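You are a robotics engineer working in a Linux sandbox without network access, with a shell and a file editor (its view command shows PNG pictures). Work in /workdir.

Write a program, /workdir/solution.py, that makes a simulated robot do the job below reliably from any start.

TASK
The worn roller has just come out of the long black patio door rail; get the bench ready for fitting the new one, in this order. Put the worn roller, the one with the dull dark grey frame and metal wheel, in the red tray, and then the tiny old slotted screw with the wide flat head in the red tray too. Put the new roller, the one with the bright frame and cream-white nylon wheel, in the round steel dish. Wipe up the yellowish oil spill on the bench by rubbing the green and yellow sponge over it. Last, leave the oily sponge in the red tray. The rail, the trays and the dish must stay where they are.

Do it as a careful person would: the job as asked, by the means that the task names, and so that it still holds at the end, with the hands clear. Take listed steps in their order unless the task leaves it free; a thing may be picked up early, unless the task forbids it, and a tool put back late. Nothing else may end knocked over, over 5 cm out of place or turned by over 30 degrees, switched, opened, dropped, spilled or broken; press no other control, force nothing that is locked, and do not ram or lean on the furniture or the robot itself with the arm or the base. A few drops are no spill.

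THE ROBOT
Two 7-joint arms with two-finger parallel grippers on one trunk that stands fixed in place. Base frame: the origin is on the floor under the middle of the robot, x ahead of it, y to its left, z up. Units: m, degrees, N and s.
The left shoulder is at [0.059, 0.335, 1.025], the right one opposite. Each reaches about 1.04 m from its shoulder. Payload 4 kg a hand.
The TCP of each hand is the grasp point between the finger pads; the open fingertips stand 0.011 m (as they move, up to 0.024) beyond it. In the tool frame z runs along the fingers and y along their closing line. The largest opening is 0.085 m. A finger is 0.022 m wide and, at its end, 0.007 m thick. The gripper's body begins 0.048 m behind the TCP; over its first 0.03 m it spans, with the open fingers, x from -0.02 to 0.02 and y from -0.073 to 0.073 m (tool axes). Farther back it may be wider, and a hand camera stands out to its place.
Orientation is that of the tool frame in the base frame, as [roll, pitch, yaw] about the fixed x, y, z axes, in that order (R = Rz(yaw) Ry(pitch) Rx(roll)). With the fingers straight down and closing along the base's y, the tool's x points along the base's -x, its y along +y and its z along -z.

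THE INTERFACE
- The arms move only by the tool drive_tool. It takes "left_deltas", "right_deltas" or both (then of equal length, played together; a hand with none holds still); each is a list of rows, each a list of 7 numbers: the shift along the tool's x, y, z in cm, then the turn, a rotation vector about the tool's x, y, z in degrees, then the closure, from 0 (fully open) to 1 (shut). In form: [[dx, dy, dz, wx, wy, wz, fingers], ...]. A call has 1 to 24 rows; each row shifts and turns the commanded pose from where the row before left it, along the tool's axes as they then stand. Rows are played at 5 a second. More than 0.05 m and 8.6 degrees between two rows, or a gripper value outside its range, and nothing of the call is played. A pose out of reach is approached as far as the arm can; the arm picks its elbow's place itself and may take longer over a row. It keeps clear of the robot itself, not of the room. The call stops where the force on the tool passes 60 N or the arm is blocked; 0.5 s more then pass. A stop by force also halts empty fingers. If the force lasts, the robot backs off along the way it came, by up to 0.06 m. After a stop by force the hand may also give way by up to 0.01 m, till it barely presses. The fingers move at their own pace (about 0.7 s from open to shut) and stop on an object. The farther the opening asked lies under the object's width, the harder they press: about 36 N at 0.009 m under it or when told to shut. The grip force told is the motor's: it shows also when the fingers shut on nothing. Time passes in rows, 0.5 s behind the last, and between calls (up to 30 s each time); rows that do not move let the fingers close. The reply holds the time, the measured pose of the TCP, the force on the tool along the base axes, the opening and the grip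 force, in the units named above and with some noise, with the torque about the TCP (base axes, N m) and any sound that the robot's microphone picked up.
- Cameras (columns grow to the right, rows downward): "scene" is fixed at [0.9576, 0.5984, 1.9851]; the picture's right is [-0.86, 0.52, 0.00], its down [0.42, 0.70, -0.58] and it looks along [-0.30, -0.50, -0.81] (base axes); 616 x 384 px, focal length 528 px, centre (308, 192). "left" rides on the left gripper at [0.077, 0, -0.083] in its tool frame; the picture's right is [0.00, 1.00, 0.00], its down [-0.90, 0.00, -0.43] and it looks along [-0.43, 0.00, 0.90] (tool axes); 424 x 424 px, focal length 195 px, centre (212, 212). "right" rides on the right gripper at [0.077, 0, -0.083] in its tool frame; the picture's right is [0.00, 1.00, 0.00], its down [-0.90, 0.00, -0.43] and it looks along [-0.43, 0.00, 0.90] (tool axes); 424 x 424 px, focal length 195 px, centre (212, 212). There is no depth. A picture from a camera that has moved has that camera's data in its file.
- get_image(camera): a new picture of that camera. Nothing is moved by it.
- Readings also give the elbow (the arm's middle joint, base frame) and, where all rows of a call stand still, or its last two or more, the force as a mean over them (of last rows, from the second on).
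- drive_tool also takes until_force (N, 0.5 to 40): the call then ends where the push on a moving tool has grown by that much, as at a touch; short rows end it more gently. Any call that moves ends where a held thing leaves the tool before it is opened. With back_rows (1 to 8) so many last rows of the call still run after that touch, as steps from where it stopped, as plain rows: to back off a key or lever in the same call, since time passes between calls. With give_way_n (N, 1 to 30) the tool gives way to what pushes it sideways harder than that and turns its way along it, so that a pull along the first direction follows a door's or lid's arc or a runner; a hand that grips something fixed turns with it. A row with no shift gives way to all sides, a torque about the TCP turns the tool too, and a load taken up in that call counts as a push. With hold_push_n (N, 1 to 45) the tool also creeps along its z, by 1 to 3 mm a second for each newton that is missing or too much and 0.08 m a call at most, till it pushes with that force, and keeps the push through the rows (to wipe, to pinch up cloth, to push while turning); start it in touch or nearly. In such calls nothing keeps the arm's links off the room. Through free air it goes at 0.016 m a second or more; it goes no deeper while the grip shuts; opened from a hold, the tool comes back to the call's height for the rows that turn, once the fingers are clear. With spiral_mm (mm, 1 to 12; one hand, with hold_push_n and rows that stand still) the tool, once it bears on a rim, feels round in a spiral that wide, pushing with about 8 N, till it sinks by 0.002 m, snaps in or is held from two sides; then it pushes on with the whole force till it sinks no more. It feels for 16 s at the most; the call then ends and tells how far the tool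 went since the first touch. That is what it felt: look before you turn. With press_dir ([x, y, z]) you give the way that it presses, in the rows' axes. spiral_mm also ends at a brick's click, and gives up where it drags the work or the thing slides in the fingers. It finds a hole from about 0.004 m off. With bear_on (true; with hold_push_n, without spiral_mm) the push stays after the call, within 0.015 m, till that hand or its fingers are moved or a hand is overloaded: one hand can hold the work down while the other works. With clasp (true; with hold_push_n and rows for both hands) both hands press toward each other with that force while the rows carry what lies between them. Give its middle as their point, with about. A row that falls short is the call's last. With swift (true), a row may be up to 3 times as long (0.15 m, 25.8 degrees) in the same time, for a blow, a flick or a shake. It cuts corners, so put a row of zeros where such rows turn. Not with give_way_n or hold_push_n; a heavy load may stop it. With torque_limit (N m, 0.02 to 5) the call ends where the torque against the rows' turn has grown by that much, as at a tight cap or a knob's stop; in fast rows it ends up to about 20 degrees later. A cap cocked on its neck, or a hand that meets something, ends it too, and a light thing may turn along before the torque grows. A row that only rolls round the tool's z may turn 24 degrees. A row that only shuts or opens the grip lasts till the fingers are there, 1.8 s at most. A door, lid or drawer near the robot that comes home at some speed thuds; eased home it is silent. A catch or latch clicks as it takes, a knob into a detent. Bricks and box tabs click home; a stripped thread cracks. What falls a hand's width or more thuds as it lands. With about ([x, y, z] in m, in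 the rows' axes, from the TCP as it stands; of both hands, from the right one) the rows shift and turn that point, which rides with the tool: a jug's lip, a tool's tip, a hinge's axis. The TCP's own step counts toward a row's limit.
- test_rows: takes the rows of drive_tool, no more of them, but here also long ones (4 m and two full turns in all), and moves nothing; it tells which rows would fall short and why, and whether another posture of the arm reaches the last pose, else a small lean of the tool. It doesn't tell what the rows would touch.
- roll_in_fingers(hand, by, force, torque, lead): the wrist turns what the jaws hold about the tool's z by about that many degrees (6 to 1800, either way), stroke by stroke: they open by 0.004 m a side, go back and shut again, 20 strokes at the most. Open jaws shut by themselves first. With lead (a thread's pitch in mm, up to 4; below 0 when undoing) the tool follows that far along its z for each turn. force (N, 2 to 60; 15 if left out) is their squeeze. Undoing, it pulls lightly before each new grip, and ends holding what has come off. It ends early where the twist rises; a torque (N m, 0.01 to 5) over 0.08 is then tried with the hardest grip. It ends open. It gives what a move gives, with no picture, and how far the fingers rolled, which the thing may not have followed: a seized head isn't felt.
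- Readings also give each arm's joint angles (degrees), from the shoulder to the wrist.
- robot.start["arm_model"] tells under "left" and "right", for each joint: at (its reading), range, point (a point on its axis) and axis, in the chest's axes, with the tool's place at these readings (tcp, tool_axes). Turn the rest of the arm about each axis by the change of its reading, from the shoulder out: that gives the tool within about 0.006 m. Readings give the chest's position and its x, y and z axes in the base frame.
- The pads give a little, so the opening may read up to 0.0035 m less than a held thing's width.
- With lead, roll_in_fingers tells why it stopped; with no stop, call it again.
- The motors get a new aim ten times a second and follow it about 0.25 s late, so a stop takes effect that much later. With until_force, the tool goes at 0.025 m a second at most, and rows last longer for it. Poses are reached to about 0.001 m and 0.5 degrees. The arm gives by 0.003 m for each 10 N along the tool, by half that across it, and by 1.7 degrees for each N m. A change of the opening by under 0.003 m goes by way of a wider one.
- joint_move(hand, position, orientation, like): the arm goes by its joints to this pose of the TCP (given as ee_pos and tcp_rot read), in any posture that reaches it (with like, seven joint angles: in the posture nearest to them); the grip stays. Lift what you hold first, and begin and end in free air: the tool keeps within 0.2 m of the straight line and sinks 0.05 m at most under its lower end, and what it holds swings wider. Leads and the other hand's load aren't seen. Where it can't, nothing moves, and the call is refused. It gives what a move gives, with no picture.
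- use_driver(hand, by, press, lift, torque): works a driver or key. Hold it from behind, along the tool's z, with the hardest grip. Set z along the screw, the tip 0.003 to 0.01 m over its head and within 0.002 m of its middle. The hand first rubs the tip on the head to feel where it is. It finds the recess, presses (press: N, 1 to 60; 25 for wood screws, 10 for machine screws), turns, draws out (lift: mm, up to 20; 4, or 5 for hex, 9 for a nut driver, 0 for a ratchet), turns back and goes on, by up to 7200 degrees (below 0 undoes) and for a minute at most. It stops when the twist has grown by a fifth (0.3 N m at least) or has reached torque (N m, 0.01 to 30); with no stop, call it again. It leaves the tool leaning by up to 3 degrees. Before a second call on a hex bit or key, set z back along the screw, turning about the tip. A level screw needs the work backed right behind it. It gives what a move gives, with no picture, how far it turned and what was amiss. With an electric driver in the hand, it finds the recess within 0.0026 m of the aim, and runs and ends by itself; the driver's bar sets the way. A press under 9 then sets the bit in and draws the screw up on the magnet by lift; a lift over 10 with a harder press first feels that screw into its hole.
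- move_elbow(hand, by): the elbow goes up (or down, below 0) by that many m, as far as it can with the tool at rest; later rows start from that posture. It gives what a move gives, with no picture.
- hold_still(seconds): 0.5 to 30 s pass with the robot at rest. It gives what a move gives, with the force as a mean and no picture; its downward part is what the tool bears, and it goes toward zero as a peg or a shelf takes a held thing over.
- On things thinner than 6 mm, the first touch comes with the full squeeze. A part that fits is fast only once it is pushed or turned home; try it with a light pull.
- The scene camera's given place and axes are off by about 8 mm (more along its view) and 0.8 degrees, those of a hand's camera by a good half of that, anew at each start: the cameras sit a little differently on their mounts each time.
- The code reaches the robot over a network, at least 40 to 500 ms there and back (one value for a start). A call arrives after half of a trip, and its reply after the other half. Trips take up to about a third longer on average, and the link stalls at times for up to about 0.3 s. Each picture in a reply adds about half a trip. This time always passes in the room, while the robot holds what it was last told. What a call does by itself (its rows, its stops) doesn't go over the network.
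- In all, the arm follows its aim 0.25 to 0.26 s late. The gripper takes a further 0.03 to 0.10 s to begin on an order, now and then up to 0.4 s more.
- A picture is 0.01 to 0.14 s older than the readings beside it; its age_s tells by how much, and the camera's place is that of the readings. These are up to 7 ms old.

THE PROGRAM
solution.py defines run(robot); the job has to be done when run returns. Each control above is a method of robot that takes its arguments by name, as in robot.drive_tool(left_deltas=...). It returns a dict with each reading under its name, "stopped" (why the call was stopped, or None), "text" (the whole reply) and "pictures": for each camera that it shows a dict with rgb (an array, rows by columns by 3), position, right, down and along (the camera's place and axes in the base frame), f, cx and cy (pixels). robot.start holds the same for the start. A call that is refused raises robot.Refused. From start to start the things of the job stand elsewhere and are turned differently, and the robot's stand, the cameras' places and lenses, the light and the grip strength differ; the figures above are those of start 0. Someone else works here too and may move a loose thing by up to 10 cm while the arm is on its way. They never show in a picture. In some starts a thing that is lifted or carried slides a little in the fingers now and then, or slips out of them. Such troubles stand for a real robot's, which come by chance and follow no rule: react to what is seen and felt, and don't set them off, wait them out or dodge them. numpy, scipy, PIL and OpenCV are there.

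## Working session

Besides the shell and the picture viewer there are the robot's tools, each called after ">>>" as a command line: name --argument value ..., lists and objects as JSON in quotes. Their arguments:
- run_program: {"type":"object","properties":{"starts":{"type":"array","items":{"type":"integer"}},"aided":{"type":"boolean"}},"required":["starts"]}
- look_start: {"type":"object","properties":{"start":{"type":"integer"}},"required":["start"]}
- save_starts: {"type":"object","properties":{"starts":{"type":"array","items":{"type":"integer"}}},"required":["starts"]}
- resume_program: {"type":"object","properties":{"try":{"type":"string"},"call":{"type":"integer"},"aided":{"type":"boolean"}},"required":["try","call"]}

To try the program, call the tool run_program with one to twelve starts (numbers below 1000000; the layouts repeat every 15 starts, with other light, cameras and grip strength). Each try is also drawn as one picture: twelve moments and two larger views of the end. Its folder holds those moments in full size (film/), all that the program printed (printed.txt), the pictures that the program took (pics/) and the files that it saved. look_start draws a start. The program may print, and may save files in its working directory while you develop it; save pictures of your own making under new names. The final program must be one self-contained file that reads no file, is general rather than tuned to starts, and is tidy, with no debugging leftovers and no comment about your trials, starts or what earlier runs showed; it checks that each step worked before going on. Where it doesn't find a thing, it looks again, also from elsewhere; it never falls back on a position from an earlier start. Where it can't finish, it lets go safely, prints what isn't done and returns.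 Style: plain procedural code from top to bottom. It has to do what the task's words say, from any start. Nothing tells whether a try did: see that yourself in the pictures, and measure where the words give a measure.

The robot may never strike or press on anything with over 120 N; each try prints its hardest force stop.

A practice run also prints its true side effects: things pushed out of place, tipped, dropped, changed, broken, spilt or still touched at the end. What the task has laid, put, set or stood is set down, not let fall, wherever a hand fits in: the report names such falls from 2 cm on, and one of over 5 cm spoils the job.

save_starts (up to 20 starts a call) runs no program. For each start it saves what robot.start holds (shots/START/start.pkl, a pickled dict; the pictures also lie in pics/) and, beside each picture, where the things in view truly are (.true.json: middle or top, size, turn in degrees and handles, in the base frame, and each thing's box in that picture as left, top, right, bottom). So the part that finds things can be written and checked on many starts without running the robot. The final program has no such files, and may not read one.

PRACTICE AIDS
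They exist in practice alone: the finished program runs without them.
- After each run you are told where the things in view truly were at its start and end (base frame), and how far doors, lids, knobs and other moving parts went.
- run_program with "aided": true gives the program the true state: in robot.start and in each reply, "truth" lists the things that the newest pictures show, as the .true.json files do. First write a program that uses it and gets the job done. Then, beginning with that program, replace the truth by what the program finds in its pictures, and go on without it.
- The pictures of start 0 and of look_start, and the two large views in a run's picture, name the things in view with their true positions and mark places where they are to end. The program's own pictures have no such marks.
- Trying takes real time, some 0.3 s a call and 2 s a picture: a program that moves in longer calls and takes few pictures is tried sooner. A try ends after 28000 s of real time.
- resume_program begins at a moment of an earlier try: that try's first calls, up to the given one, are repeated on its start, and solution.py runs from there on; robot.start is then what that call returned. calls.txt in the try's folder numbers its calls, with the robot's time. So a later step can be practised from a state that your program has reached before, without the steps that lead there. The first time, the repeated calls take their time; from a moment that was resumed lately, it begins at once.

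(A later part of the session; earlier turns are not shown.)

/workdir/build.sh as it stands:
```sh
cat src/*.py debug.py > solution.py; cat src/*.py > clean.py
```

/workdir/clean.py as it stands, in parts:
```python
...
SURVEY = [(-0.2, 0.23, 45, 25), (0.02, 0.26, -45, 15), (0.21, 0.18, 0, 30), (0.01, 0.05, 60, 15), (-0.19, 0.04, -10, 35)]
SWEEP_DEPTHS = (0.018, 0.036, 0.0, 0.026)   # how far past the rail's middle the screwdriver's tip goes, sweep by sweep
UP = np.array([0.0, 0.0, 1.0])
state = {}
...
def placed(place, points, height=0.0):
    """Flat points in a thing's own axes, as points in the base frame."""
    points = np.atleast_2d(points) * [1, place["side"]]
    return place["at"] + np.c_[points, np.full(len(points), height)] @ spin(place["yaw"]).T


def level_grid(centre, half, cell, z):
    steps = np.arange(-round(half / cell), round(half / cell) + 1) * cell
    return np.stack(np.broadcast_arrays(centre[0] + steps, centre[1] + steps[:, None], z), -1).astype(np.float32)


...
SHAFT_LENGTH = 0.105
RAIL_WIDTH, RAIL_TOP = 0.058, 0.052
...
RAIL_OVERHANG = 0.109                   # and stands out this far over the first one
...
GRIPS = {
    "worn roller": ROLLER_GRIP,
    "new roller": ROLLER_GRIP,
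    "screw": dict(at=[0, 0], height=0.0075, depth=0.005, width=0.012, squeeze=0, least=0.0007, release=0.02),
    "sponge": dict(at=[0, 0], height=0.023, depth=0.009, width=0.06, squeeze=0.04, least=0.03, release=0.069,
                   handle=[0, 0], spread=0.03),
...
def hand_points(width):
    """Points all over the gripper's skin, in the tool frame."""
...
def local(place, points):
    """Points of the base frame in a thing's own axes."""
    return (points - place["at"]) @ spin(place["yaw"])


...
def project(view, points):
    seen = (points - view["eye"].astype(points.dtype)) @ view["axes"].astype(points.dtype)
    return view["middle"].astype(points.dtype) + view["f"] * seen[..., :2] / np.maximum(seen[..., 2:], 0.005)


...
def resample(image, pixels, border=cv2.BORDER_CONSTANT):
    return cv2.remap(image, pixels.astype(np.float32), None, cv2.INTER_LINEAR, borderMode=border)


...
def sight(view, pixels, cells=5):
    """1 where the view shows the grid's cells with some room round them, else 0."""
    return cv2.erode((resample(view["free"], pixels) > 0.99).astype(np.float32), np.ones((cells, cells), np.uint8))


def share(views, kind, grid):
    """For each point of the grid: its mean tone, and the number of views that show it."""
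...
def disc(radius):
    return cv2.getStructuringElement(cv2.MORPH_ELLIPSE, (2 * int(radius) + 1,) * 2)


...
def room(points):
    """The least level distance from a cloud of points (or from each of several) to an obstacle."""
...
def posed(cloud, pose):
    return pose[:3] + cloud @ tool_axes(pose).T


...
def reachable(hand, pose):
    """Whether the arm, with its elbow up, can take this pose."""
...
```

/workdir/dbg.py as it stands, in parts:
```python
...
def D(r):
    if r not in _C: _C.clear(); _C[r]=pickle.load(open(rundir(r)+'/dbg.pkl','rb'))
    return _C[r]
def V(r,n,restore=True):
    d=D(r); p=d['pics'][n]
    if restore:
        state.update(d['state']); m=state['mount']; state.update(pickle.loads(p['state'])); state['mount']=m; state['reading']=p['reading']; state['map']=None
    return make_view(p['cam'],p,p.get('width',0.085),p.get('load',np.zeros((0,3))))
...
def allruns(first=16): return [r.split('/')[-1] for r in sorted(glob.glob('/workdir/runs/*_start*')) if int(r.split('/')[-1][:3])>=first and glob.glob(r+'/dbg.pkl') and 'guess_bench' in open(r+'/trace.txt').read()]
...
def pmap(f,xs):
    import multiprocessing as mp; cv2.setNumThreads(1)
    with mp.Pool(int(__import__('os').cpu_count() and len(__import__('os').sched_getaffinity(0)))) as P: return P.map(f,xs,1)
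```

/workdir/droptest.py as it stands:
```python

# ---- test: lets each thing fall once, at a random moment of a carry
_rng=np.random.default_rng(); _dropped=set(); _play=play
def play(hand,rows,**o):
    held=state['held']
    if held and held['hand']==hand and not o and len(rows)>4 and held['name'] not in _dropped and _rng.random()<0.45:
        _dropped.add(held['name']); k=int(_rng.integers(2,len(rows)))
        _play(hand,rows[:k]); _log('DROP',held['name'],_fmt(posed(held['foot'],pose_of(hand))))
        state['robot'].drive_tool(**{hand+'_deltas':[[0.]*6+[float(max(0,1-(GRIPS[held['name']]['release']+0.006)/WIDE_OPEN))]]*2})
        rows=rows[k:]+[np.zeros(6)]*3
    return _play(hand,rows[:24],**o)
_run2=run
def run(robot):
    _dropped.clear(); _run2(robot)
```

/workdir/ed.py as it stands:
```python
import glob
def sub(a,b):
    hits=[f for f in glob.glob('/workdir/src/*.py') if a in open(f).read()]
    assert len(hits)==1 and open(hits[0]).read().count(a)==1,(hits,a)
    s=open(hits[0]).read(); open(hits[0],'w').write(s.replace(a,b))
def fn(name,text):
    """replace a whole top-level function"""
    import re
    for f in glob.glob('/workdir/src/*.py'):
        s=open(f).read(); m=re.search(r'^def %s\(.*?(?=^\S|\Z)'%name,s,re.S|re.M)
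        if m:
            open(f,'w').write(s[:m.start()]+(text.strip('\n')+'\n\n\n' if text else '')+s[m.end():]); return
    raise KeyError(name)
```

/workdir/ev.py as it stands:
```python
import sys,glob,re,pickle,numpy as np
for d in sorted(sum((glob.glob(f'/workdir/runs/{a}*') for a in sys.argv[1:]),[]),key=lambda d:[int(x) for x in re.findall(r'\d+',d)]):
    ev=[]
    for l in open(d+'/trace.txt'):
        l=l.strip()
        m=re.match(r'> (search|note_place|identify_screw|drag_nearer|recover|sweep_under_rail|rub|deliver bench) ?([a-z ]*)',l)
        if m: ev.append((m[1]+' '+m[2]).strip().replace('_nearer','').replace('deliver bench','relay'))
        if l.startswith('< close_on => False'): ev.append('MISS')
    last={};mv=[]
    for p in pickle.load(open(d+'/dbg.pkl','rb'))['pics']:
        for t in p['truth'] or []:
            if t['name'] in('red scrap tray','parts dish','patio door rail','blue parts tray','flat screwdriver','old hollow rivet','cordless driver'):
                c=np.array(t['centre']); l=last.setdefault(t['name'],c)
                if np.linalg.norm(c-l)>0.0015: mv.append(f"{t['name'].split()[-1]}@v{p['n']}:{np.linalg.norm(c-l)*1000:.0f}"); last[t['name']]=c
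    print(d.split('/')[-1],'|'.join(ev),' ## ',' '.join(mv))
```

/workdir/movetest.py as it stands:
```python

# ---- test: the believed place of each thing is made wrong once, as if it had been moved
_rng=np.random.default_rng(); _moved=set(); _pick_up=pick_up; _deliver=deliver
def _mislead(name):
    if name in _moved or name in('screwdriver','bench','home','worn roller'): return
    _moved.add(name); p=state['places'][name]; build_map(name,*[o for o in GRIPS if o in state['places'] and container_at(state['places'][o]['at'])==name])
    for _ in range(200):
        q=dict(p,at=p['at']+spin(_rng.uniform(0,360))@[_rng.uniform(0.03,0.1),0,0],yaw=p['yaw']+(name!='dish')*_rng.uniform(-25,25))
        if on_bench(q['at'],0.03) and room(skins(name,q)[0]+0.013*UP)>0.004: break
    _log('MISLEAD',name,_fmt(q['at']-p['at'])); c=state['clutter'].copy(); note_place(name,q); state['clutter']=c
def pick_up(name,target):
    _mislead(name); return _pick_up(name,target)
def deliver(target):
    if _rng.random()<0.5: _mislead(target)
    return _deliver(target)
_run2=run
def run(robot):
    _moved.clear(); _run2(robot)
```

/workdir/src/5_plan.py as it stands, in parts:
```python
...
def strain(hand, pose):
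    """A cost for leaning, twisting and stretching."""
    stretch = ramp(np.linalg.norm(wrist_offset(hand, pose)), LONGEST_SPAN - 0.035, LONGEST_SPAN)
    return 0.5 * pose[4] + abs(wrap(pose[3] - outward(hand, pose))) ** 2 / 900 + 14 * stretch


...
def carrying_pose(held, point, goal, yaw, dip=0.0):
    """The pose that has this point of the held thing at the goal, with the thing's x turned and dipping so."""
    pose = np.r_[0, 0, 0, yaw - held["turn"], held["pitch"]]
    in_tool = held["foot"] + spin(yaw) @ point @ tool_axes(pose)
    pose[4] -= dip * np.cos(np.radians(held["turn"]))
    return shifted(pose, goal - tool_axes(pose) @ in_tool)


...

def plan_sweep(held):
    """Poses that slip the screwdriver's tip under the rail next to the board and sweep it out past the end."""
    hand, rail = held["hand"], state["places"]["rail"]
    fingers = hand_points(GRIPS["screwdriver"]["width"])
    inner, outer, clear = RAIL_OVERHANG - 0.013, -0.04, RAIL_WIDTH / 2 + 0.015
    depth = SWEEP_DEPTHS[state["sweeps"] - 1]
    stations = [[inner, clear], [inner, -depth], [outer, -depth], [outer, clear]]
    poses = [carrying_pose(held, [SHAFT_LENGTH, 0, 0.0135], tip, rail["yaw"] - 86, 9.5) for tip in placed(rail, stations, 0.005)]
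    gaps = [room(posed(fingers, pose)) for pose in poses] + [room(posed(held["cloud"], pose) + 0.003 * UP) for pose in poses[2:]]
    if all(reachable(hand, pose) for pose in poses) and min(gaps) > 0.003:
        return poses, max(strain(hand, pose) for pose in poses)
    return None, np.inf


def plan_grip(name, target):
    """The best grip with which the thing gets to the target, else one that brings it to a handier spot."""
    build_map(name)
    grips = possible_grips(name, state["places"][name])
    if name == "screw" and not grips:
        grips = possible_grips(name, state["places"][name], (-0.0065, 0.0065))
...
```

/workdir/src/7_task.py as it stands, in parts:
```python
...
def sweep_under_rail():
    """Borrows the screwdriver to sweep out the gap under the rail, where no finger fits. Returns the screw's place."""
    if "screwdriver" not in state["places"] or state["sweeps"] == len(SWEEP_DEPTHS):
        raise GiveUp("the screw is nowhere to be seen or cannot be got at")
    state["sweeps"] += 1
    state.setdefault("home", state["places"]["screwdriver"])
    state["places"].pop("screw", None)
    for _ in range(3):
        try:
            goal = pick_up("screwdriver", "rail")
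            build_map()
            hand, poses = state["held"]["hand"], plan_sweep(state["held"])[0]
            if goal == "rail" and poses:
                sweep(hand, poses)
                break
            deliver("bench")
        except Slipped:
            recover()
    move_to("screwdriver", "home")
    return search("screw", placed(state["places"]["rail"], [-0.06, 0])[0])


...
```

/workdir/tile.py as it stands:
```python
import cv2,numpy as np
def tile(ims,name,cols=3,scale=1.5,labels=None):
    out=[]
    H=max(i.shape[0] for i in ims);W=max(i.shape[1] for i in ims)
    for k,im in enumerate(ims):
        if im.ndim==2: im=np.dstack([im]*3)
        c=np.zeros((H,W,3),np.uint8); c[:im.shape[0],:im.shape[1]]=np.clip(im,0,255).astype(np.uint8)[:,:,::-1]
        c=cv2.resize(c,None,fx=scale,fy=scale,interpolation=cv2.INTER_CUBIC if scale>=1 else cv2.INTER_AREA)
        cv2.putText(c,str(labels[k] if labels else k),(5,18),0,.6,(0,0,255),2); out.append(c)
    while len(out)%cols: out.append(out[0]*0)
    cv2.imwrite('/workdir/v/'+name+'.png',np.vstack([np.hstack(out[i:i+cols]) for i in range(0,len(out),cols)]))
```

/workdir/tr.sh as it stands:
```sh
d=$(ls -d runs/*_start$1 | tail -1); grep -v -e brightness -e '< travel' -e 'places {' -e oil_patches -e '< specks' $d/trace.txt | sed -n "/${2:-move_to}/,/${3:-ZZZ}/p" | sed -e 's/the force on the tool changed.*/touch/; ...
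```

```bash
cd /workdir; python ev.py 030 | cut -c1-330; cp -r src bak/src_030
```

```text
030_start143 identify_screw|note_place screw|search screw|note_place red tray|note_place red tray|note_place new roller|search new roller|note_place sponge|search sponge|rub  ##  
030_start144 identify_screw|note_place screw|search screw|note_place red tray|note_place red tray|note_place new roller|search new roller|note_place sponge|drag sponge|search sponge|rub  ##  
030_start145 note_place red tray|identify_screw|note_place screw|search screw|note_place new roller|search new roller|note_place sponge|search sponge|rub  ##  
030_start146 note_place red tray|note_place red tray|identify_screw|note_place screw|search screw|note_place new roller|search new roller|note_place dish|note_place dish|note_place sponge|search sponge|rub  ##  
030_start147 identify_screw|note_place screw|search screw|note_place red tray|note_place red tray|note_place new roller|search new roller|note_place sponge|search sponge|drag sponge|rub  ##  
030_start149 identify_screw|note_place screw|search screw|note_place red tray|note_place red tray|note_place new roller|drag new roller|search new roller|drag new roller|note_place sponge|drag sponge|search sponge|drag sponge|rub  ##  
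```

View /workdir/runs/030_start149/film.png

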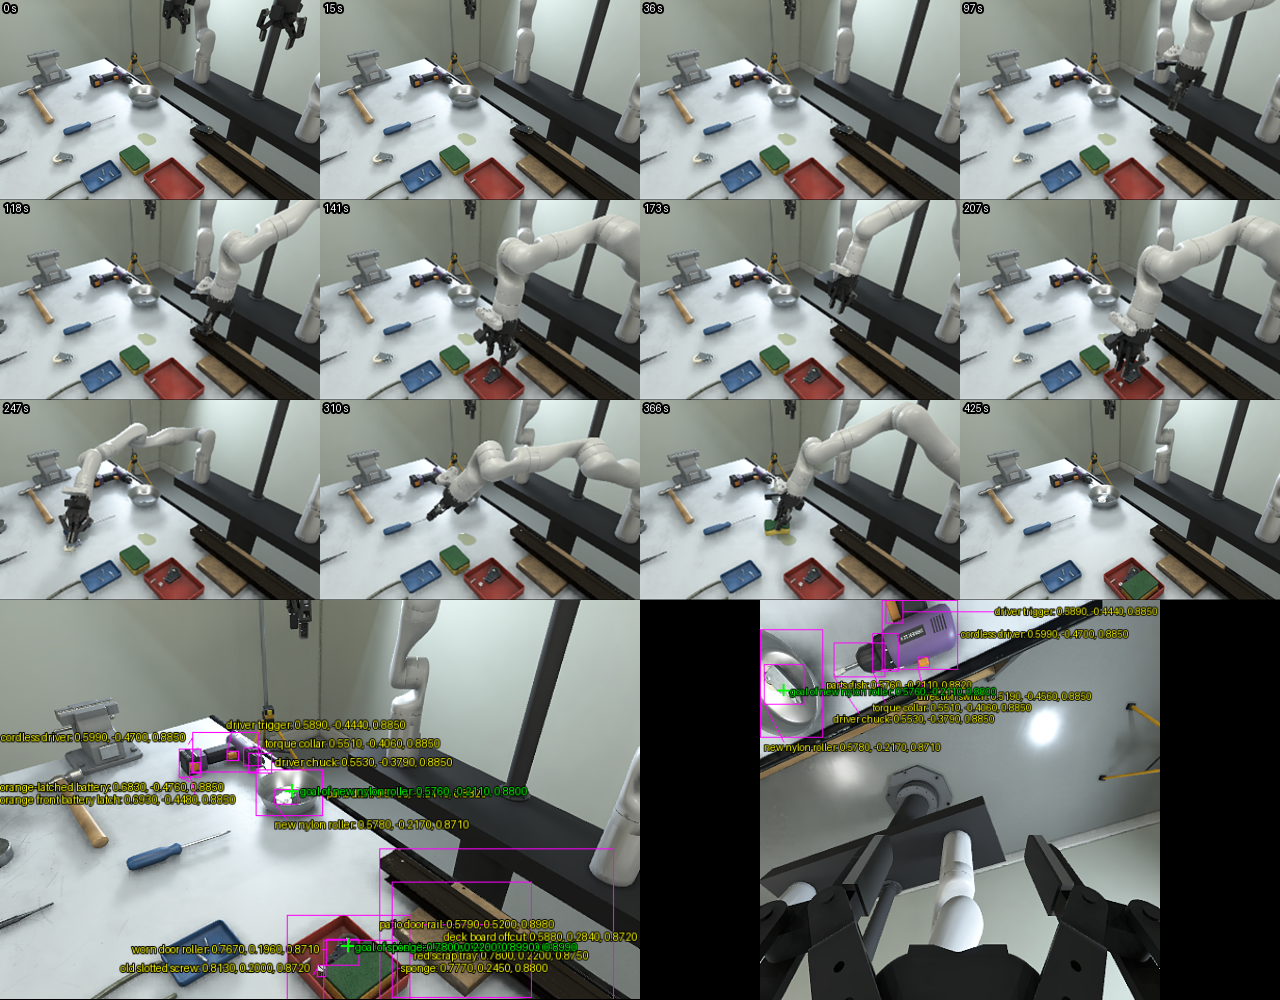

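```bash
cd /workdir; sh build.sh; cat > t15.py <<'E'
from dbg import *
for r in sys.argv[1:]:
    P=D(r)['pics']; last=None; o=[]
    rail=D(r)['state']['places']['rail']
    for p in P:
        for t in p['truth'] or []:
            if 'slotted' in t['name']:
                c=np.array(t['centre']); s=pickle.loads(p['state'])['sweeps']
                if last is None or np.linalg.norm(c-last[0])>0.0015 or s!=last[1]:
                    o.append(f"v{p['n']} sw{s} {np.round(local(rail,c)*1000).astype(int)} t{t['tilt']}"); last=c,s
    print(r,rail['at'],round(rail['yaw'],1),rail['edge'],' | '.join(o[:6]))
E
python t15.py 022_start6 022_start13 026_start126 028_start133 028_start141; sh tr.sh 141 '> sweep r' '< sweep =' | head -24
```

```text
022_start6 [0.4795 0.099  0.8596] 90.1 0.08200000000000003 v4 sw0 [-2 26  8] t0 | v20 sw1 [-26  45   4] t79 | v24 sw1 [  58 -137   79] t79 | v25 sw1 [ 102 -230    8] t79
022_start13 [0.4789 0.0477 0.8598] 90.1 0.08000000000000003 v20 sw1 [-52  -6   4] t79 | v24 sw1 [ 185 -136   75] t78 | v25 sw1 [ 104 -228    8] t79
026_start126 [0.4792 0.1002 0.8597] 89.9 0.08000000000000003 v0 sw0 [-3 25  8] t0 | v50 sw1 [-43  62   4] t79 | v54 sw1 [-45  51   4] t79 | v56 sw1 [ 193 -163   76] t79 | v57 sw1 [ 103 -238    8] t79
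028_start133 [0.4785 0.0488 0.8599] 89.8 0.07800000000000003 v77 sw3 [26 18  4] t79 | v80 sw3 [-50   9   4] t79 | v84 sw3 [ 199 -161   80] t77 | v85 sw3 [ 106 -231    8] t79
028_start141 [0.4782 0.0995 0.8597] 89.6 0.07800000000000003 v4 sw0 [-3 24  8] t0 | v20 sw1 [-11  24   4] t79 | v22 sw2 [-11  24   4] t79 | v30 sw3 [-41  52   4] t79 | v34 sw3 [  80 -128   78] t76 | v35 sw3 [ 103 -231    8] t79
 > sweep right [[ 0.2898 0.1867 0.9054 -176.2674 25.8002],[ 0.3518 0.1862 0.9054 -176.2674 25.8002],[ 0.3508 0.0502 0.9054 -176.2674 25.8002],[ 0.2888 0.0507 0.9054 -176.
 #70 right 24 t 190.4 [0.4031, 0.0988, 0.9803] F [-0.3, 0.6, -0.7] w 0.0261 g 35.9 
 #71 right 9 t 193.0 [0.2901, 0.1882, 0.9667] F [0.2, 0.1, -0.2] w 0.0261 g 36.2 
 #72 right 6 t 195.1 [0.2904, 0.1856, 0.9201] F [0.6, -0.3, -0.8] w 0.0261 g 36.0 
 #73 right 1 t 196.0 [0.2901, 0.1872, 0.9154] F [-0.5, 0.3, -1.7] w 0.0261 g 36.3 
 #74 right 1 t 196.9 [0.2895, 0.1862, 0.9159] F [0.4, 0.4, -1.3] w 0.0261 g 36.5 
 #75 right 1 t 197.9 [0.2893, 0.1862, 0.9129] F [0.1, 0.1, -0.1] w 0.0261 g 36.1 
 #76 right 1 t 198.9 [0.29, 0.1871, 0.9121] F [-0.9, 0.5, -1.8] w 0.0261 g 36.4 
 #77 right 1 t 199.8 [0.29, 0.187, 0.9106] F [0.1, 0.1, -1.8] w 0.0261 g 35.6 
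 #78 right 1 t 200.8 [0.2887, 0.1862, 0.9082] F [-0.5, 0.3, -1.9] w 0.0261 g 36.3 
 #79 right 1 t 201.7 [0.2909, 0.1877, 0.9078] F [-0.3, -0.1, -1.2] w 0.0261 g 36.6 
 #80 right 1 t 202.7 [0.2893, 0.1863, 0.906] F [-0.2, 0.0, -1.0] w 0.0261 g 36.2 
 #81 right 1 uf=5 t 203.7 [0.2893, 0.186, 0.9071] F [0.9, 0.2, -1.8] w 0.0261 g 36.1 
 #82 right 16 uf=5 t 207.8 [0.3521, 0.186, 0.9071] F [-0.1, 0.3, -1.0] w 0.0261 g 36.0 
 #83 right 24 uf=5 t 213.3 [0.3513, 0.0896, 0.909] F [-1.1, 0.9, -0.9] w 0.0257 g 36.6 
 #84 right 10 uf=5 t 216.1 [0.3509, 0.0494, 0.909] F [-0.4, -0.4, -0.6] w 0.0257 g 36.1 
 #85 right 16 uf=5 t 220.0 [0.2888, 0.0506, 0.9064] F [-0.2, 0.3, -2.0] w 0.0257 g 36.3 
 #86 right 3 t 221.5 [0.2983, 0.051, 0.9064] F [-0.3, 0.3, -0.8] w 0.0257 g 36.3 
 #87 right 8 t 223.9 [0.2978, 0.051, 0.967] F [0.7, 0.1, -1.1] w 0.0257 g 36.4 
 < sweep => None (73.4s)
 > sweep right [[ 0.288 0.1863 0.9045 -176.0386 21.1998],[ 0.368 0.1857 0.9045 -176.0386 21.1998],[ 0.3671 0.0497 0.9045 -176.0386 21.1998],[ 0.2871 0.0503 0.9045 -176.03
 #114 right 24 t 281.4 [0.3855, 0.1139, 0.9686] F [1.1, -0.3, -0.7] w 0.0256 g 35.9 
 #115 right 8 t 283.8 [0.2897, 0.1878, 0.962] F [-0.1, -1.3, -1.4] w 0.0256 g 36.1 
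 #116 right 6 t 285.7 [0.2874, 0.1864, 0.9197] F [0.2, 0.4, -1.7] w 0.0256 g 36.3 
```

```bash
cd /workdir; python - <<'E'
from ed import *
sub('''SWEEP_DEPTHS = (0.018, 0.036, 0.0, 0.026)   # how far past the rail's middle the screwdriver's tip goes, sweep by sweep''',
    '''SWEEP_DEPTHS = (-0.002, 0.016, 0.034)   # how far past the rail's middle the screwdriver's tip goes, stroke by stroke''')
fn('plan_sweep','''
def plan_sweep(held):
    """Poses that slip the screwdriver's tip under the rail next to the board and sweep it out past the end."""
    hand, rail = held["hand"], state["places"]["rail"]
    fingers = hand_points(GRIPS["screwdriver"]["width"])
    inner, clear = RAIL_OVERHANG - 0.013, RAIL_WIDTH / 2 + 0.015
    poses, gaps = [], []
    for depth in SWEEP_DEPTHS:
        outer = -0.044 + depth / 3
        stations = [[inner, clear], [inner, -depth], [outer, -depth], [outer + 0.012, -depth], [outer + 0.012, clear]]
        stroke = [carrying_pose(held, [SHAFT_LENGTH, 0, 0.0135], tip, rail["yaw"] - 86, 9.5)
                  for tip in placed(rail, stations, 0.005)]
        gaps += [room(posed(fingers, pose)) for pose in stroke]
        gaps += [room(posed(held["cloud"], pose) + 0.003 * UP) for pose in stroke[2:]]
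        poses += stroke
    if all(reachable(hand, pose) for pose in poses) and min(gaps) > 0.003:
        return poses, max(strain(hand, pose) for pose in poses)
    return None, np.inf
''')
sub('''state["sweeps"] == len(SWEEP_DEPTHS)''','''state["sweeps"] == 3''')
E
sh build.sh; python -c "import solution"
```

```text
(no output)
```

>>> run_program --starts '[148,156,163,171,178,186]' --aided true

```text
start 148: the program ran to its end; ended at 498 s after 223 calls; force stops 0; side effects: none; picture: runs/031_start148/film.png
truly, at the start (base frame, m): worn door roller middle [0.468, 0.083, 0.918], turned -70.0 degrees; red scrap tray middle [0.68, 0.17, 0.875], turned -90.0 degrees; new nylon roller middle [0.766, -0.104, 0.867], turned 102.0 degrees; parts dish middle [0.482, -0.257, 0.882], turned -159.0 degrees; sponge middle [0.83, 0.163, 0.876]; worn wheel at the rail's vice end middle [0.452, 0.099, 0.918], turned to 0.0 degrees (shut 0.0, open 360.0); deck board offcut middle [0.488, 0.234, 0.872], turned -90.0 degrees; driver chuck middle [0.453, -0.429, 0.885], turned to -0.0 degrees (shut 0.0, open 360.0); torque collar middle [0.451, -0.456, 0.885], turned to 80.0 degrees (shut 0.0, open 240.0)
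truly, at the end (base frame, m): worn door roller middle [0.681, 0.127, 0.871], turned -45.0 degrees; red scrap tray middle [0.681, 0.17, 0.875], turned -90.0 degrees; old slotted screw middle [0.711, 0.146, 0.868], turned -104.0 degrees; new nylon roller middle [0.474, -0.253, 0.871], turned 90.0 degrees; parts dish middle [0.482, -0.257, 0.882], turned -159.0 degrees; sponge middle [0.678, 0.191, 0.88]; direction switch middle [0.419, -0.506, 0.885], slid to 0.014 (shut 0.0, open 0.014); patio door rail middle [0.479, 0.47, 0.898], turned -90.0 degrees; torque collar middle [0.451, -0.456, 0.885], turned to 80.0 degrees (shut 0.0, open 240.0); driver chuck middle [0.453, -0.429, 0.885], turned to -0.0 degrees (shut 0.0, open 360.0); cordless driver middle [0.499, -0.52, 0.885], turned 86.0 degrees; driver trigger middle [0.489, -0.494, 0.885], slid to -0.0 (shut 0.0, open 0.008); nylon roller wheel middle [0.484, -0.274, 0.871], turned to -3.1 degrees (shut 0.0, open 360.0); orange front battery latch middle [0.593, -0.498, 0.885], turned to -0.0 degrees (shut 0.0, open 7.0); orange-latched battery middle [0.583, -0.526, 0.885], turned 86.0 degrees; deck board offcut middle [0.488, 0.234, 0.872], turned -90.0 degrees
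truly, parts that move: worn wheel at the rail's vice end turns from 0 (shut) to 360 (open) degrees: 0 at the start, 0 to 3.3 on the way, 3.3 at the end; driver chuck turns from 0 (shut) to 360 (open) degrees: -0 at the start, -0 to -0 on the way, -0 at the end; torque collar turns from 0 (shut) to 240 (open) degrees: 80 at the start, 80 to 80 on the way, 80 at the end; direction switch slides from 0 (shut) to 14 (open) mm: 14 at the start, 14 to 14 on the way, 14 at the end; driver trigger slides from 0 (shut) to 8 (open) mm: -0 at the start, -0 to -0 on the way, -0 at the end; orange front battery latch turns from 0 (shut) to 7 (open) degrees: -0 at the start, -0 to -0 on the way, -0 at the end; nylon roller wheel turns from 0 (shut) to 360 (open) degrees: -0 at the start, -3.7 to -0 on the way, -3.1 at the end; pliers handle turns from 0 (shut) to 26 (open) degrees: 11 at the start, 11 to 11 on the way, 11 at the end
The job is done.

start 156: the program ran to its end; ended at 182 s after 71 calls; force stops 0; side effects: sponge was laid on the spill, not wiped over it; picture: runs/031_start156/film.png
truly, at the start (base frame, m): worn door roller middle [0.468, 0.133, 0.918], turned -70.0 degrees; red scrap tray middle [0.68, 0.22, 0.875], turned -90.0 degrees; new nylon roller middle [0.739, -0.071, 0.867], turned -140.0 degrees; parts dish middle [0.488, -0.228, 0.882], turned -139.0 degrees; sponge middle [0.84, 0.222, 0.876]; worn wheel at the rail's vice end middle [0.452, 0.149, 0.918], turned to 0.0 degrees (shut 0.0, open 360.0); driver chuck middle [0.453, -0.378, 0.885], turned to -0.0 degrees (shut 0.0, open 360.0); deck board offcut middle [0.488, 0.284, 0.872], turned -90.0 degrees; torque collar middle [0.452, -0.406, 0.885], turned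 to 80.0 degrees (shut 0.0, open 240.0); direction switch middle [0.419, -0.456, 0.885], slid to 0.014 (shut 0.0, open 0.014); driver trigger middle [0.489, -0.444, 0.885], slid to -0.0 (shut 0.0, open 0.008)
truly, at the end (base frame, m): worn door roller middle [0.468, 0.133, 0.918], turned -70.0 degrees; red scrap tray middle [0.68, 0.22, 0.875], turned -90.0 degrees; old slotted screw middle [0.454, 0.097, 0.868], turned 40.0 degrees; new nylon roller middle [0.739, -0.071, 0.867], turned -140.0 degrees; parts dish middle [0.488, -0.228, 0.882], turned -139.0 degrees; sponge middle [0.84, 0.222, 0.876]; direction switch middle [0.419, -0.456, 0.885], slid to 0.014 (shut 0.0, open 0.014); patio door rail middle [0.479, 0.52, 0.898], turned -90.0 degrees; torque collar middle [0.452, -0.406, 0.885], turned to 80.0 degrees (shut 0.0, open 240.0); cordless driver middle [0.499, -0.47, 0.885], turned 86.0 degrees; driver chuck middle [0.453, -0.378, 0.885], turned to -0.0 degrees (shut 0.0, open 360.0); driver trigger middle [0.489, -0.444, 0.885], slid to -0.0 (shut 0.0, open 0.008); deck board offcut middle [0.488, 0.284, 0.872], turned -90.0 degrees; orange-latched battery middle [0.583, -0.476, 0.885], turned 86.0 degrees; orange front battery latch middle [0.593, -0.448, 0.885], turned to -0.0 degrees (shut 0.0, open 7.0); orange rear battery latch middle [0.589, -0.504, 0.885], turned to -0.0 degrees (shut 0.0, open 7.0)
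truly, parts that move: worn wheel at the rail's vice end turns from 0 (shut) to 360 (open) degrees: 0 at the start, 0 to 0 on the way, 0 at the end; driver chuck turns from 0 (shut) to 360 (open) degrees: -0 at the start, -0 to -0 on the way, -0 at the end; torque collar turns from 0 (shut) to 240 (open) degrees: 80 at the start, 80 to 80 on the way, 80 at the end; direction switch slides from 0 (shut) to 14 (open) mm: 14 at the start, 14 to 14 on the way, 14 at the end; driver trigger slides from 0 (shut) to 8 (open) mm: -0 at the start, -0 to -0 on the way, -0 at the end; orange front battery latch turns from 0 (shut) to 7 (open) degrees: -0 at the start, -0 to -0 on the way, -0 at the end; nylon roller wheel turns from 0 (shut) to 360 (open) degrees: -0 at the start, -0 to -0 on the way, -0 at the end; pliers handle turns from 0 (shut) to 26 (open) degrees: 11 at the start, 11 to 11 on the way, 11 at the end
Stopped: not found: rail. Not done: worn roller into the red tray; screw into the red tray; new roller into the dish; wiping up the oil; sponge into the red tray; the last check.

start 163: the program ran to its end; ended at 510 s after 232 calls; force stops 0; side effects: none; picture: runs/031_start163/film.png
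truly, at the start (base frame, m): worn door roller middle [0.468, 0.083, 0.918], turned -70.0 degrees; red scrap tray middle [0.68, 0.17, 0.875], turned -90.0 degrees; new nylon roller middle [0.766, -0.104, 0.867], turned 102.0 degrees; parts dish middle [0.482, -0.257, 0.882], turned -159.0 degrees; sponge middle [0.83, 0.163, 0.876]; worn wheel at the rail's vice end middle [0.452, 0.099, 0.918], turned to 0.0 degrees (shut 0.0, open 360.0); deck board offcut middle [0.488, 0.234, 0.872], turned -90.0 degrees; driver chuck middle [0.453, -0.429, 0.885], turned to -0.0 degrees (shut 0.0, open 360.0); patio door rail middle [0.479, 0.47, 0.898], turned -90.0 degrees; torque collar middle [0.451, -0.456, 0.885], turned to 80.0 degrees (shut 0.0, open 240.0); driver trigger middle [0.489, -0.494, 0.885], slid to -0.0 (shut 0.0, open 0.008); direction switch middle [0.419, -0.506, 0.885], slid to 0.014 (shut 0.0, open 0.014); cordless driver middle [0.499, -0.52, 0.885], turned 86.0 degrees; orange front battery latch middle [0.593, -0.498, 0.885], turned to -0.0 degrees (shut 0.0, open 7.0); nylon roller wheel middle [0.78, -0.123, 0.867], turned to -0.0 degrees (shut 0.0, open 360.0)
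truly, at the end (base frame, m): worn door roller middle [0.682, 0.125, 0.871], turned -46.0 degrees; red scrap tray middle [0.68, 0.17, 0.875], turned -90.0 degrees; old slotted screw middle [0.712, 0.153, 0.868], turned 74.0 degrees; new nylon roller middle [0.48, -0.261, 0.871], turned 150.0 degrees; parts dish middle [0.482, -0.257, 0.882], turned -159.0 degrees; sponge middle [0.677, 0.193, 0.88]; patio door rail middle [0.479, 0.47, 0.898], turned -90.0 degrees; direction switch middle [0.419, -0.506, 0.885], slid to 0.014 (shut 0.0, open 0.014); torque collar middle [0.451, -0.456, 0.885], turned to 80.0 degrees (shut 0.0, open 240.0); driver chuck middle [0.453, -0.429, 0.885], turned to -0.0 degrees (shut 0.0, open 360.0); cordless driver middle [0.499, -0.52, 0.885], turned 86.0 degrees; driver trigger middle [0.489, -0.494, 0.885], slid to -0.0 (shut 0.0, open 0.008); orange front battery latch middle [0.593, -0.498, 0.885], turned to -0.0 degrees (shut 0.0, open 7.0); orange-latched battery middle [0.583, -0.526, 0.885], turned 86.0 degrees; nylon roller wheel middle [0.502, -0.263, 0.871], turned to 2.8 degrees (shut 0.0, open 360.0); deck board offcut middle [0.488, 0.234, 0.872], turned -90.0 degrees
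truly, parts that move: worn wheel at the rail's vice end turns from 0 (shut) to 360 (open) degrees: 0 at the start, 0 to 4 on the way, 3.9 at the end; driver chuck turns from 0 (shut) to 360 (open) degrees: -0 at the start, -0 to -0 on the way, -0 at the end; torque collar turns from 0 (shut) to 240 (open) degrees: 80 at the start, 80 to 80 on the way, 80 at the end; driver trigger slides from 0 (shut) to 8 (open) mm: -0 at the start, -0 to -0 on the way, -0 at the end; direction switch slides from 0 (shut) to 14 (open) mm: 14 at the start, 14 to 14 on the way, 14 at the end; orange front battery latch turns from 0 (shut) to 7 (open) degrees: -0 at the start, -0 to -0 on the way, -0 at the end; nylon roller wheel turns from 0 (shut) to 360 (open) degrees: -0 at the start, -1.9 to 2.8 on the way, 2.8 at the end; pliers handle turns from 0 (shut) to 26 (open) degrees: 11 at the start, 11 to 11 on the way, 11 at the end
The job is done.

start 171: the program ran to its end; ended at 483 s after 215 calls; force stops 0; side effects: none; picture: runs/031_start171/film.png
truly, at the start (base frame, m): worn door roller middle [0.468, 0.133, 0.918], turned -70.0 degrees; red scrap tray middle [0.68, 0.22, 0.875], turned -90.0 degrees; old slotted screw middle [0.454, 0.097, 0.868], turned 40.0 degrees; new nylon roller middle [0.739, -0.071, 0.867], turned -140.0 degrees; parts dish middle [0.488, -0.228, 0.882], turned -139.0 degrees; sponge middle [0.84, 0.222, 0.876]; worn wheel at the rail's vice end middle [0.452, 0.149, 0.918], turned to 0.0 degrees (shut 0.0, open 360.0); deck board offcut middle [0.488, 0.284, 0.872], turned -90.0 degrees; driver chuck middle [0.453, -0.379, 0.885], turned to -0.0 degrees (shut 0.0, open 360.0); torque collar middle [0.451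, -0.406, 0.885], turned to 80.0 degrees (shut 0.0, open 240.0); driver trigger middle [0.489, -0.444, 0.885], slid to -0.0 (shut 0.0, open 0.008); direction switch middle [0.419, -0.456, 0.885], slid to 0.014 (shut 0.0, open 0.014); patio door rail middle [0.479, 0.52, 0.898], turned -90.0 degrees; cordless driver middle [0.499, -0.47, 0.885], turned 86.0 degrees; orange front battery latch middle [0.593, -0.448, 0.885], turned to -0.0 degrees (shut 0.0, open 7.0); nylon roller wheel middle [0.749, -0.051, 0.867], turned to -0.0 degrees (shut 0.0, open 360.0)
truly, at the end (base frame, m): worn door roller middle [0.68, 0.177, 0.871], turned -45.0 degrees; red scrap tray middle [0.68, 0.22, 0.875], turned -90.0 degrees; old slotted screw middle [0.717, 0.203, 0.868], turned 108.0 degrees; new nylon roller middle [0.484, -0.233, 0.871], turned -165.0 degrees; parts dish middle [0.488, -0.228, 0.882], turned -139.0 degrees; sponge middle [0.68, 0.246, 0.88]; direction switch middle [0.419, -0.456, 0.885], slid to 0.014 (shut 0.0, open 0.014); torque collar middle [0.451, -0.406, 0.885], turned to 80.0 degrees (shut 0.0, open 240.0); patio door rail middle [0.479, 0.52, 0.898], turned -90.0 degrees; cordless driver middle [0.499, -0.47, 0.885], turned 86.0 degrees; driver chuck middle [0.453, -0.379, 0.885], turned to -0.0 degrees (shut 0.0, open 360.0); driver trigger middle [0.489, -0.444, 0.885], slid to -0.0 (shut 0.0, open 0.008); orange-latched battery middle [0.583, -0.476, 0.885], turned 86.0 degrees; deck board offcut middle [0.488, 0.284, 0.872], turned -90.0 degrees; orange front battery latch middle [0.593, -0.448, 0.885], turned to -0.0 degrees (shut 0.0, open 7.0); nylon roller wheel middle [0.502, -0.219, 0.871], turned to 1.3 degrees (shut 0.0, open 360.0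)
truly, parts that move: worn wheel at the rail's vice end turns from 0 (shut) to 360 (open) degrees: 0 at the start, 0 to 3 on the way, 3 at the end; driver chuck turns from 0 (shut) to 360 (open) degrees: -0 at the start, -0 to -0 on the way, -0 at the end; torque collar turns from 0 (shut) to 240 (open) degrees: 80 at the start, 80 to 80 on the way, 80 at the end; driver trigger slides from 0 (shut) to 8 (open) mm: -0 at the start, -0 to -0 on the way, -0 at the end; direction switch slides from 0 (shut) to 14 (open) mm: 14 at the start, 14 to 14 on the way, 14 at the end; orange front battery latch turns from 0 (shut) to 7 (open) degrees: -0 at the start, -0 to -0 on the way, -0 at the end; nylon roller wheel turns from 0 (shut) to 360 (open) degrees: -0 at the start, -0 to 1.3 on the way, 1.3 at the end; pliers handle turns from 0 (shut) to 26 (open) degrees: 11 at the start, 11 to 11 on the way, 11 at the end
The job is done.

start 178: the program ran to its end; ended at 806 s after 352 calls; force stops 0; side effects: none; picture: runs/031_start178/film.png
truly, at the start (base frame, m): worn door roller middle [0.468, 0.083, 0.918], turned -70.0 degrees; red scrap tray middle [0.68, 0.17, 0.875], turned -90.0 degrees; new nylon roller middle [0.766, -0.104, 0.867], turned 102.0 degrees; parts dish middle [0.482, -0.257, 0.882], turned -159.0 degrees; sponge middle [0.83, 0.163, 0.876]; worn wheel at the rail's vice end middle [0.452, 0.099, 0.918], turned to 0.0 degrees (shut 0.0, open 360.0); deck board offcut middle [0.488, 0.234, 0.872], turned -90.0 degrees; patio door rail middle [0.479, 0.47, 0.898], turned -90.0 degrees; driver chuck middle [0.453, -0.429, 0.885], turned to -0.0 degrees (shut 0.0, open 360.0); torque collar middle [0.451, -0.456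, 0.885], turned to 80.0 degrees (shut 0.0, open 240.0); driver trigger middle [0.489, -0.494, 0.885], slid to -0.0 (shut 0.0, open 0.008); direction switch middle [0.419, -0.506, 0.885], slid to 0.014 (shut 0.0, open 0.014); nylon roller wheel middle [0.78, -0.123, 0.867], turned to -0.0 degrees (shut 0.0, open 360.0)
truly, at the end (base frame, m): worn door roller middle [0.68, 0.126, 0.871], turned -46.0 degrees; red scrap tray middle [0.68, 0.17, 0.875], turned -90.0 degrees; old slotted screw middle [0.717, 0.152, 0.868], turned -9.0 degrees; new nylon roller middle [0.476, -0.25, 0.871], turned 90.0 degrees; parts dish middle [0.482, -0.257, 0.882], turned -159.0 degrees; sponge middle [0.679, 0.193, 0.88]; direction switch middle [0.419, -0.506, 0.885], slid to 0.014 (shut 0.0, open 0.014); patio door rail middle [0.479, 0.47, 0.898], turned -90.0 degrees; torque collar middle [0.451, -0.456, 0.885], turned to 80.0 degrees (shut 0.0, open 240.0); driver chuck middle [0.453, -0.429, 0.885], turned to -0.0 degrees (shut 0.0, open 360.0); cordless driver middle [0.499, -0.52, 0.885], turned 86.0 degrees; driver trigger middle [0.489, -0.494, 0.885], slid to -0.0 (shut 0.0, open 0.008); orange front battery latch middle [0.593, -0.498, 0.885], turned to -0.0 degrees (shut 0.0, open 7.0); nylon roller wheel middle [0.485, -0.271, 0.871], turned to -5.5 degrees (shut 0.0, open 360.0); orange-latched battery middle [0.583, -0.526, 0.885], turned 86.0 degrees; deck board offcut middle [0.488, 0.234, 0.872], turned -90.0 degrees
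truly, parts that move: worn wheel at the rail's vice end turns from 0 (shut) to 360 (open) degrees: 0 at the start, 0 to 1.4 on the way, 1.4 at the end; driver chuck turns from 0 (shut) to 360 (open) degrees: -0 at the start, -0 to -0 on the way, -0 at the end; torque collar turns from 0 (shut) to 240 (open) degrees: 80 at the start, 80 to 80 on the way, 80 at the end; driver trigger slides from 0 (shut) to 8 (open) mm: -0 at the start, -0 to -0 on the way, -0 at the end; direction switch slides from 0 (shut) to 14 (open) mm: 14 at the start, 14 to 14 on the way, 14 at the end; nylon roller wheel turns from 0 (shut) to 360 (open) degrees: -0 at the start, -6.2 to -0 on the way, -5.5 at the end; orange front battery latch turns from 0 (shut) to 7 (open) degrees: -0 at the start, -0 to -0 on the way, -0 at the end; pliers handle turns from 0 (shut) to 26 (open) degrees: 11 at the start, 11 to 11 on the way, 11 at the end
The job is done.

start 186: the program ran to its end; ended at 528 s after 226 calls; force stops 0; side effects: none; picture: runs/031_start186/film.png
truly, at the start (base frame, m): worn door roller middle [0.468, 0.133, 0.918], turned -70.0 degrees; red scrap tray middle [0.68, 0.22, 0.875], turned -90.0 degrees; new nylon roller middle [0.739, -0.071, 0.867], turned -140.0 degrees; parts dish middle [0.488, -0.228, 0.882], turned -139.0 degrees; sponge middle [0.84, 0.222, 0.876]; worn wheel at the rail's vice end middle [0.452, 0.149, 0.918], turned to 0.0 degrees (shut 0.0, open 360.0); deck board offcut middle [0.488, 0.284, 0.872], turned -90.0 degrees; patio door rail middle [0.479, 0.52, 0.898], turned -90.0 degrees; driver chuck middle [0.453, -0.379, 0.885], turned to -0.0 degrees (shut 0.0, open 360.0); torque collar middle [0.451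, -0.406, 0.885], turned to 80.0 degrees (shut 0.0, open 240.0); direction switch middle [0.419, -0.456, 0.885], slid to 0.014 (shut 0.0, open 0.014); driver trigger middle [0.489, -0.444, 0.885], slid to -0.0 (shut 0.0, open 0.008)
truly, at the end (base frame, m): worn door roller middle [0.681, 0.18, 0.871], turned -45.0 degrees; red scrap tray middle [0.681, 0.219, 0.875], turned -90.0 degrees; old slotted screw middle [0.71, 0.202, 0.868], turned 105.0 degrees; new nylon roller middle [0.485, -0.235, 0.871], turned -165.0 degrees; parts dish middle [0.488, -0.228, 0.882], turned -139.0 degrees; sponge middle [0.68, 0.244, 0.88]; direction switch middle [0.419, -0.456, 0.885], slid to 0.014 (shut 0.0, open 0.014); patio door rail middle [0.479, 0.52, 0.898], turned -90.0 degrees; torque collar middle [0.451, -0.406, 0.885], turned to 80.0 degrees (shut 0.0, open 240.0); cordless driver middle [0.499, -0.47, 0.885], turned 86.0 degrees; driver chuck middle [0.453, -0.379, 0.885], turned to -0.0 degrees (shut 0.0, open 360.0); driver trigger middle [0.489, -0.444, 0.885], slid to -0.0 (shut 0.0, open 0.008); orange-latched battery middle [0.583, -0.476, 0.885], turned 86.0 degrees; deck board offcut middle [0.488, 0.284, 0.872], turned -90.0 degrees; orange front battery latch middle [0.593, -0.448, 0.885], turned to -0.0 degrees (shut 0.0, open 7.0); nylon roller wheel middle [0.502, -0.221, 0.871], turned to 0.6 degrees (shut 0.0, open 360.0)
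truly, parts that move: worn wheel at the rail's vice end turns from 0 (shut) to 360 (open) degrees: 0 at the start, 0 to 2.8 on the way, 2.8 at the end; driver chuck turns from 0 (shut) to 360 (open) degrees: -0 at the start, -0 to -0 on the way, -0 at the end; torque collar turns from 0 (shut) to 240 (open) degrees: 80 at the start, 80 to 80 on the way, 80 at the end; direction switch slides from 0 (shut) to 14 (open) mm: 14 at the start, 14 to 14 on the way, 14 at the end; driver trigger slides from 0 (shut) to 8 (open) mm: -0 at the start, -0 to -0 on the way, -0 at the end; orange front battery latch turns from 0 (shut) to 7 (open) degrees: -0 at the start, -0 to -0 on the way, -0 at the end; nylon roller wheel turns from 0 (shut) to 360 (open) degrees: -0 at the start, -0 to 1.1 on the way, 0.6 at the end; pliers handle turns from 0 (shut) to 26 (open) degrees: 11 at the start, 11 to 11 on the way, 11 at the end
The job is done.
```

```bash
cd /workdir; python ev.py 031 | cut -c1-250; python t15.py 031_start148 031_start163 031_start171 031_start178 031_start186 | cut -c1-220; python - <<'E'
from dbg import *
r='031_start156'; ims=[]
vs=[V(r,n) for n in range(1,11)]; state['bench']=0.86; state['centre'][2]=0.86
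grid = level_grid(state["centre"], 0.6, 0.003, state["bench"] + RAIL_TOP - 0.012)
dark, count = share(vs, "dark", grid)
m=cv2.morphologyEx(((dark > 0.85) & (count > 1)).astype(np.uint8), cv2.MORPH_OPEN, disc(6))
ims=[np.dstack([dark*255]*3).astype(np.uint8),np.dstack([m*255]*3).astype(np.uint8)]+[cv2.resize(vs[k]['picture']['rgb'],(401,401)) for k in (5,9)]
tile(ims,'o1',4,0.8,[0,1,6,10])
E
```

```text
031_start148 identify_screw|identify_screw|sweep_under_rail|search screw|rub  ##  screwdriver@v27:3
031_start156   ##  
031_start163 identify_screw|identify_screw|sweep_under_rail|search screw|rub  ##  screwdriver@v31:2
031_start171 MISS|identify_screw|sweep_under_rail|search screw|rub  ##  
031_start178 identify_screw|identify_screw|sweep_under_rail|search screw|sweep_under_rail|search screw|search new roller|rub  ##  
031_start186 identify_screw|identify_screw|sweep_under_rail|search screw|rub  ##  
031_start148 [0.4786 0.0493 0.8596] 89.6 0.07800000000000003 v28 sw1 [-36   9   4] t79 | v32 sw1 [ 199 -180   80] t79 | v33 sw1 [ 104 -232    8] t79 | v42 sw1 [  98 -232    8] t79
031_start163 [0.4807 0.0488 0.8597] 90.0 0.08200000000000003 v32 sw1 [-52  -2   4] t79 | v36 sw1 [ 180 -142   77] t79 | v37 sw1 [ 104 -231    8] t79
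031_start171 [0.4786 0.0996 0.8596] 90.0 0.08000000000000003 v0 sw0 [-3 25  8] t0 | v19 sw1 [-3 25  8] t0 | v21 sw1 [-45  33   4] t79 | v26 sw1 [ 197 -176   80] t77 | v27 sw1 [ 104 -238    8] t79
031_start178 [0.4782 0.0476 0.8598] 89.9 0.08000000000000003 v39 sw1 [14 31  4] t79 | v60 sw2 [14 31  4] t79 | v62 sw2 [-45  31   4] t79 | v67 sw2 [ 191 -162   80] t80 | v68 sw2 [ 106 -239    8] t79
031_start186 [0.4786 0.0972 0.8597] 89.7 0.07800000000000003 v4 sw0 [ 0 25  8] t0 | v29 sw1 [ 0 25  8] t0 | v32 sw1 [-43  29   4] t79 | v36 sw1 [ 199 -173   80] t79 | v37 sw1 [ 106 -231    8] t79
```

View /workdir/v/o1.png

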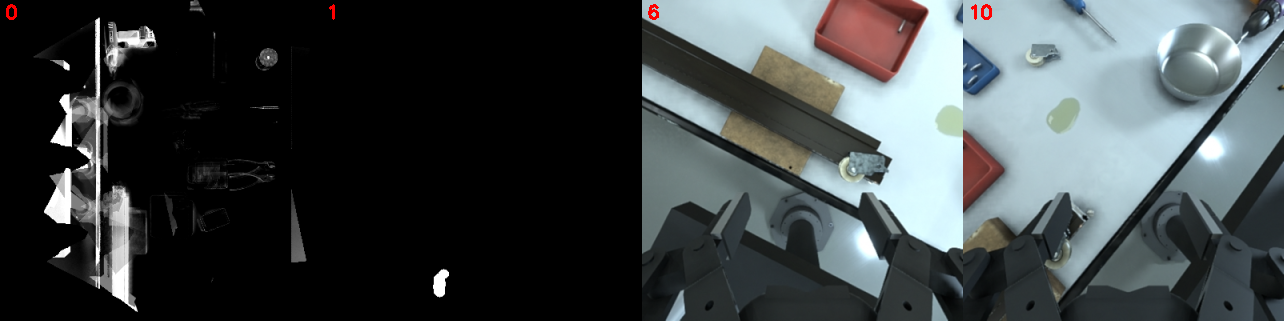

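```bash
cd /workdir; cat > t16.py <<'E'
from dbg import *
def rail_truth(r):
    for p in D(r)['pics']:
        for t in p['truth'] or []:
            if t['name']=='deck board offcut':
                yaw=t['yaw']+180; b=dict(at=np.r_[t['centre'][:2],0.86],yaw=yaw,side=1)
                return dict(b,at=placed(b,[-RAIL_OVERHANG-0.075,0.009])[0])
def f(r):
    vs=[V(r,n) for n in range(1,11)]; T=rail_truth(r)
    pts=placed(T,np.array([[x,y] for x in np.linspace(0.1,0.35,30) for y in np.linspace(-0.02,0.02,7)]),0.045)[None]
    o=[]
    for v in vs:
        px=project(v,pts); s=resample(v['light'],px)[sight(v,px,1)>0]
        if len(s)>30: o.append([np.percentile(s[:,1],80),np.percentile(s[:,0]-s[:,1],80),np.median(s[:,2]-s[:,1])])
    o=np.array(o); return r,o[:,0].max(),o[:,1].max(),o[:,2].min()
if __name__=='__main__':
    R=pmap(f,allruns()); a=np.array([x[1:] for x in R]); print(len(R),np.percentile(a,[0,10,50,90,100],axis=0)); print([x for x in R if '156' in x[0]])
E
python t16.py
```

```text
60 [[-1.3645  0.0947 -0.1972]
 [-1.2882  0.1204 -0.1932]
 [-1.2143  0.131  -0.1737]
 [-1.1447  0.1426 -0.1596]
 [-0.8082  0.1597 -0.1389]]
[('031_start156', np.float32(-0.80821997), np.float32(0.10482197), np.float32(-0.14688015))]
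```

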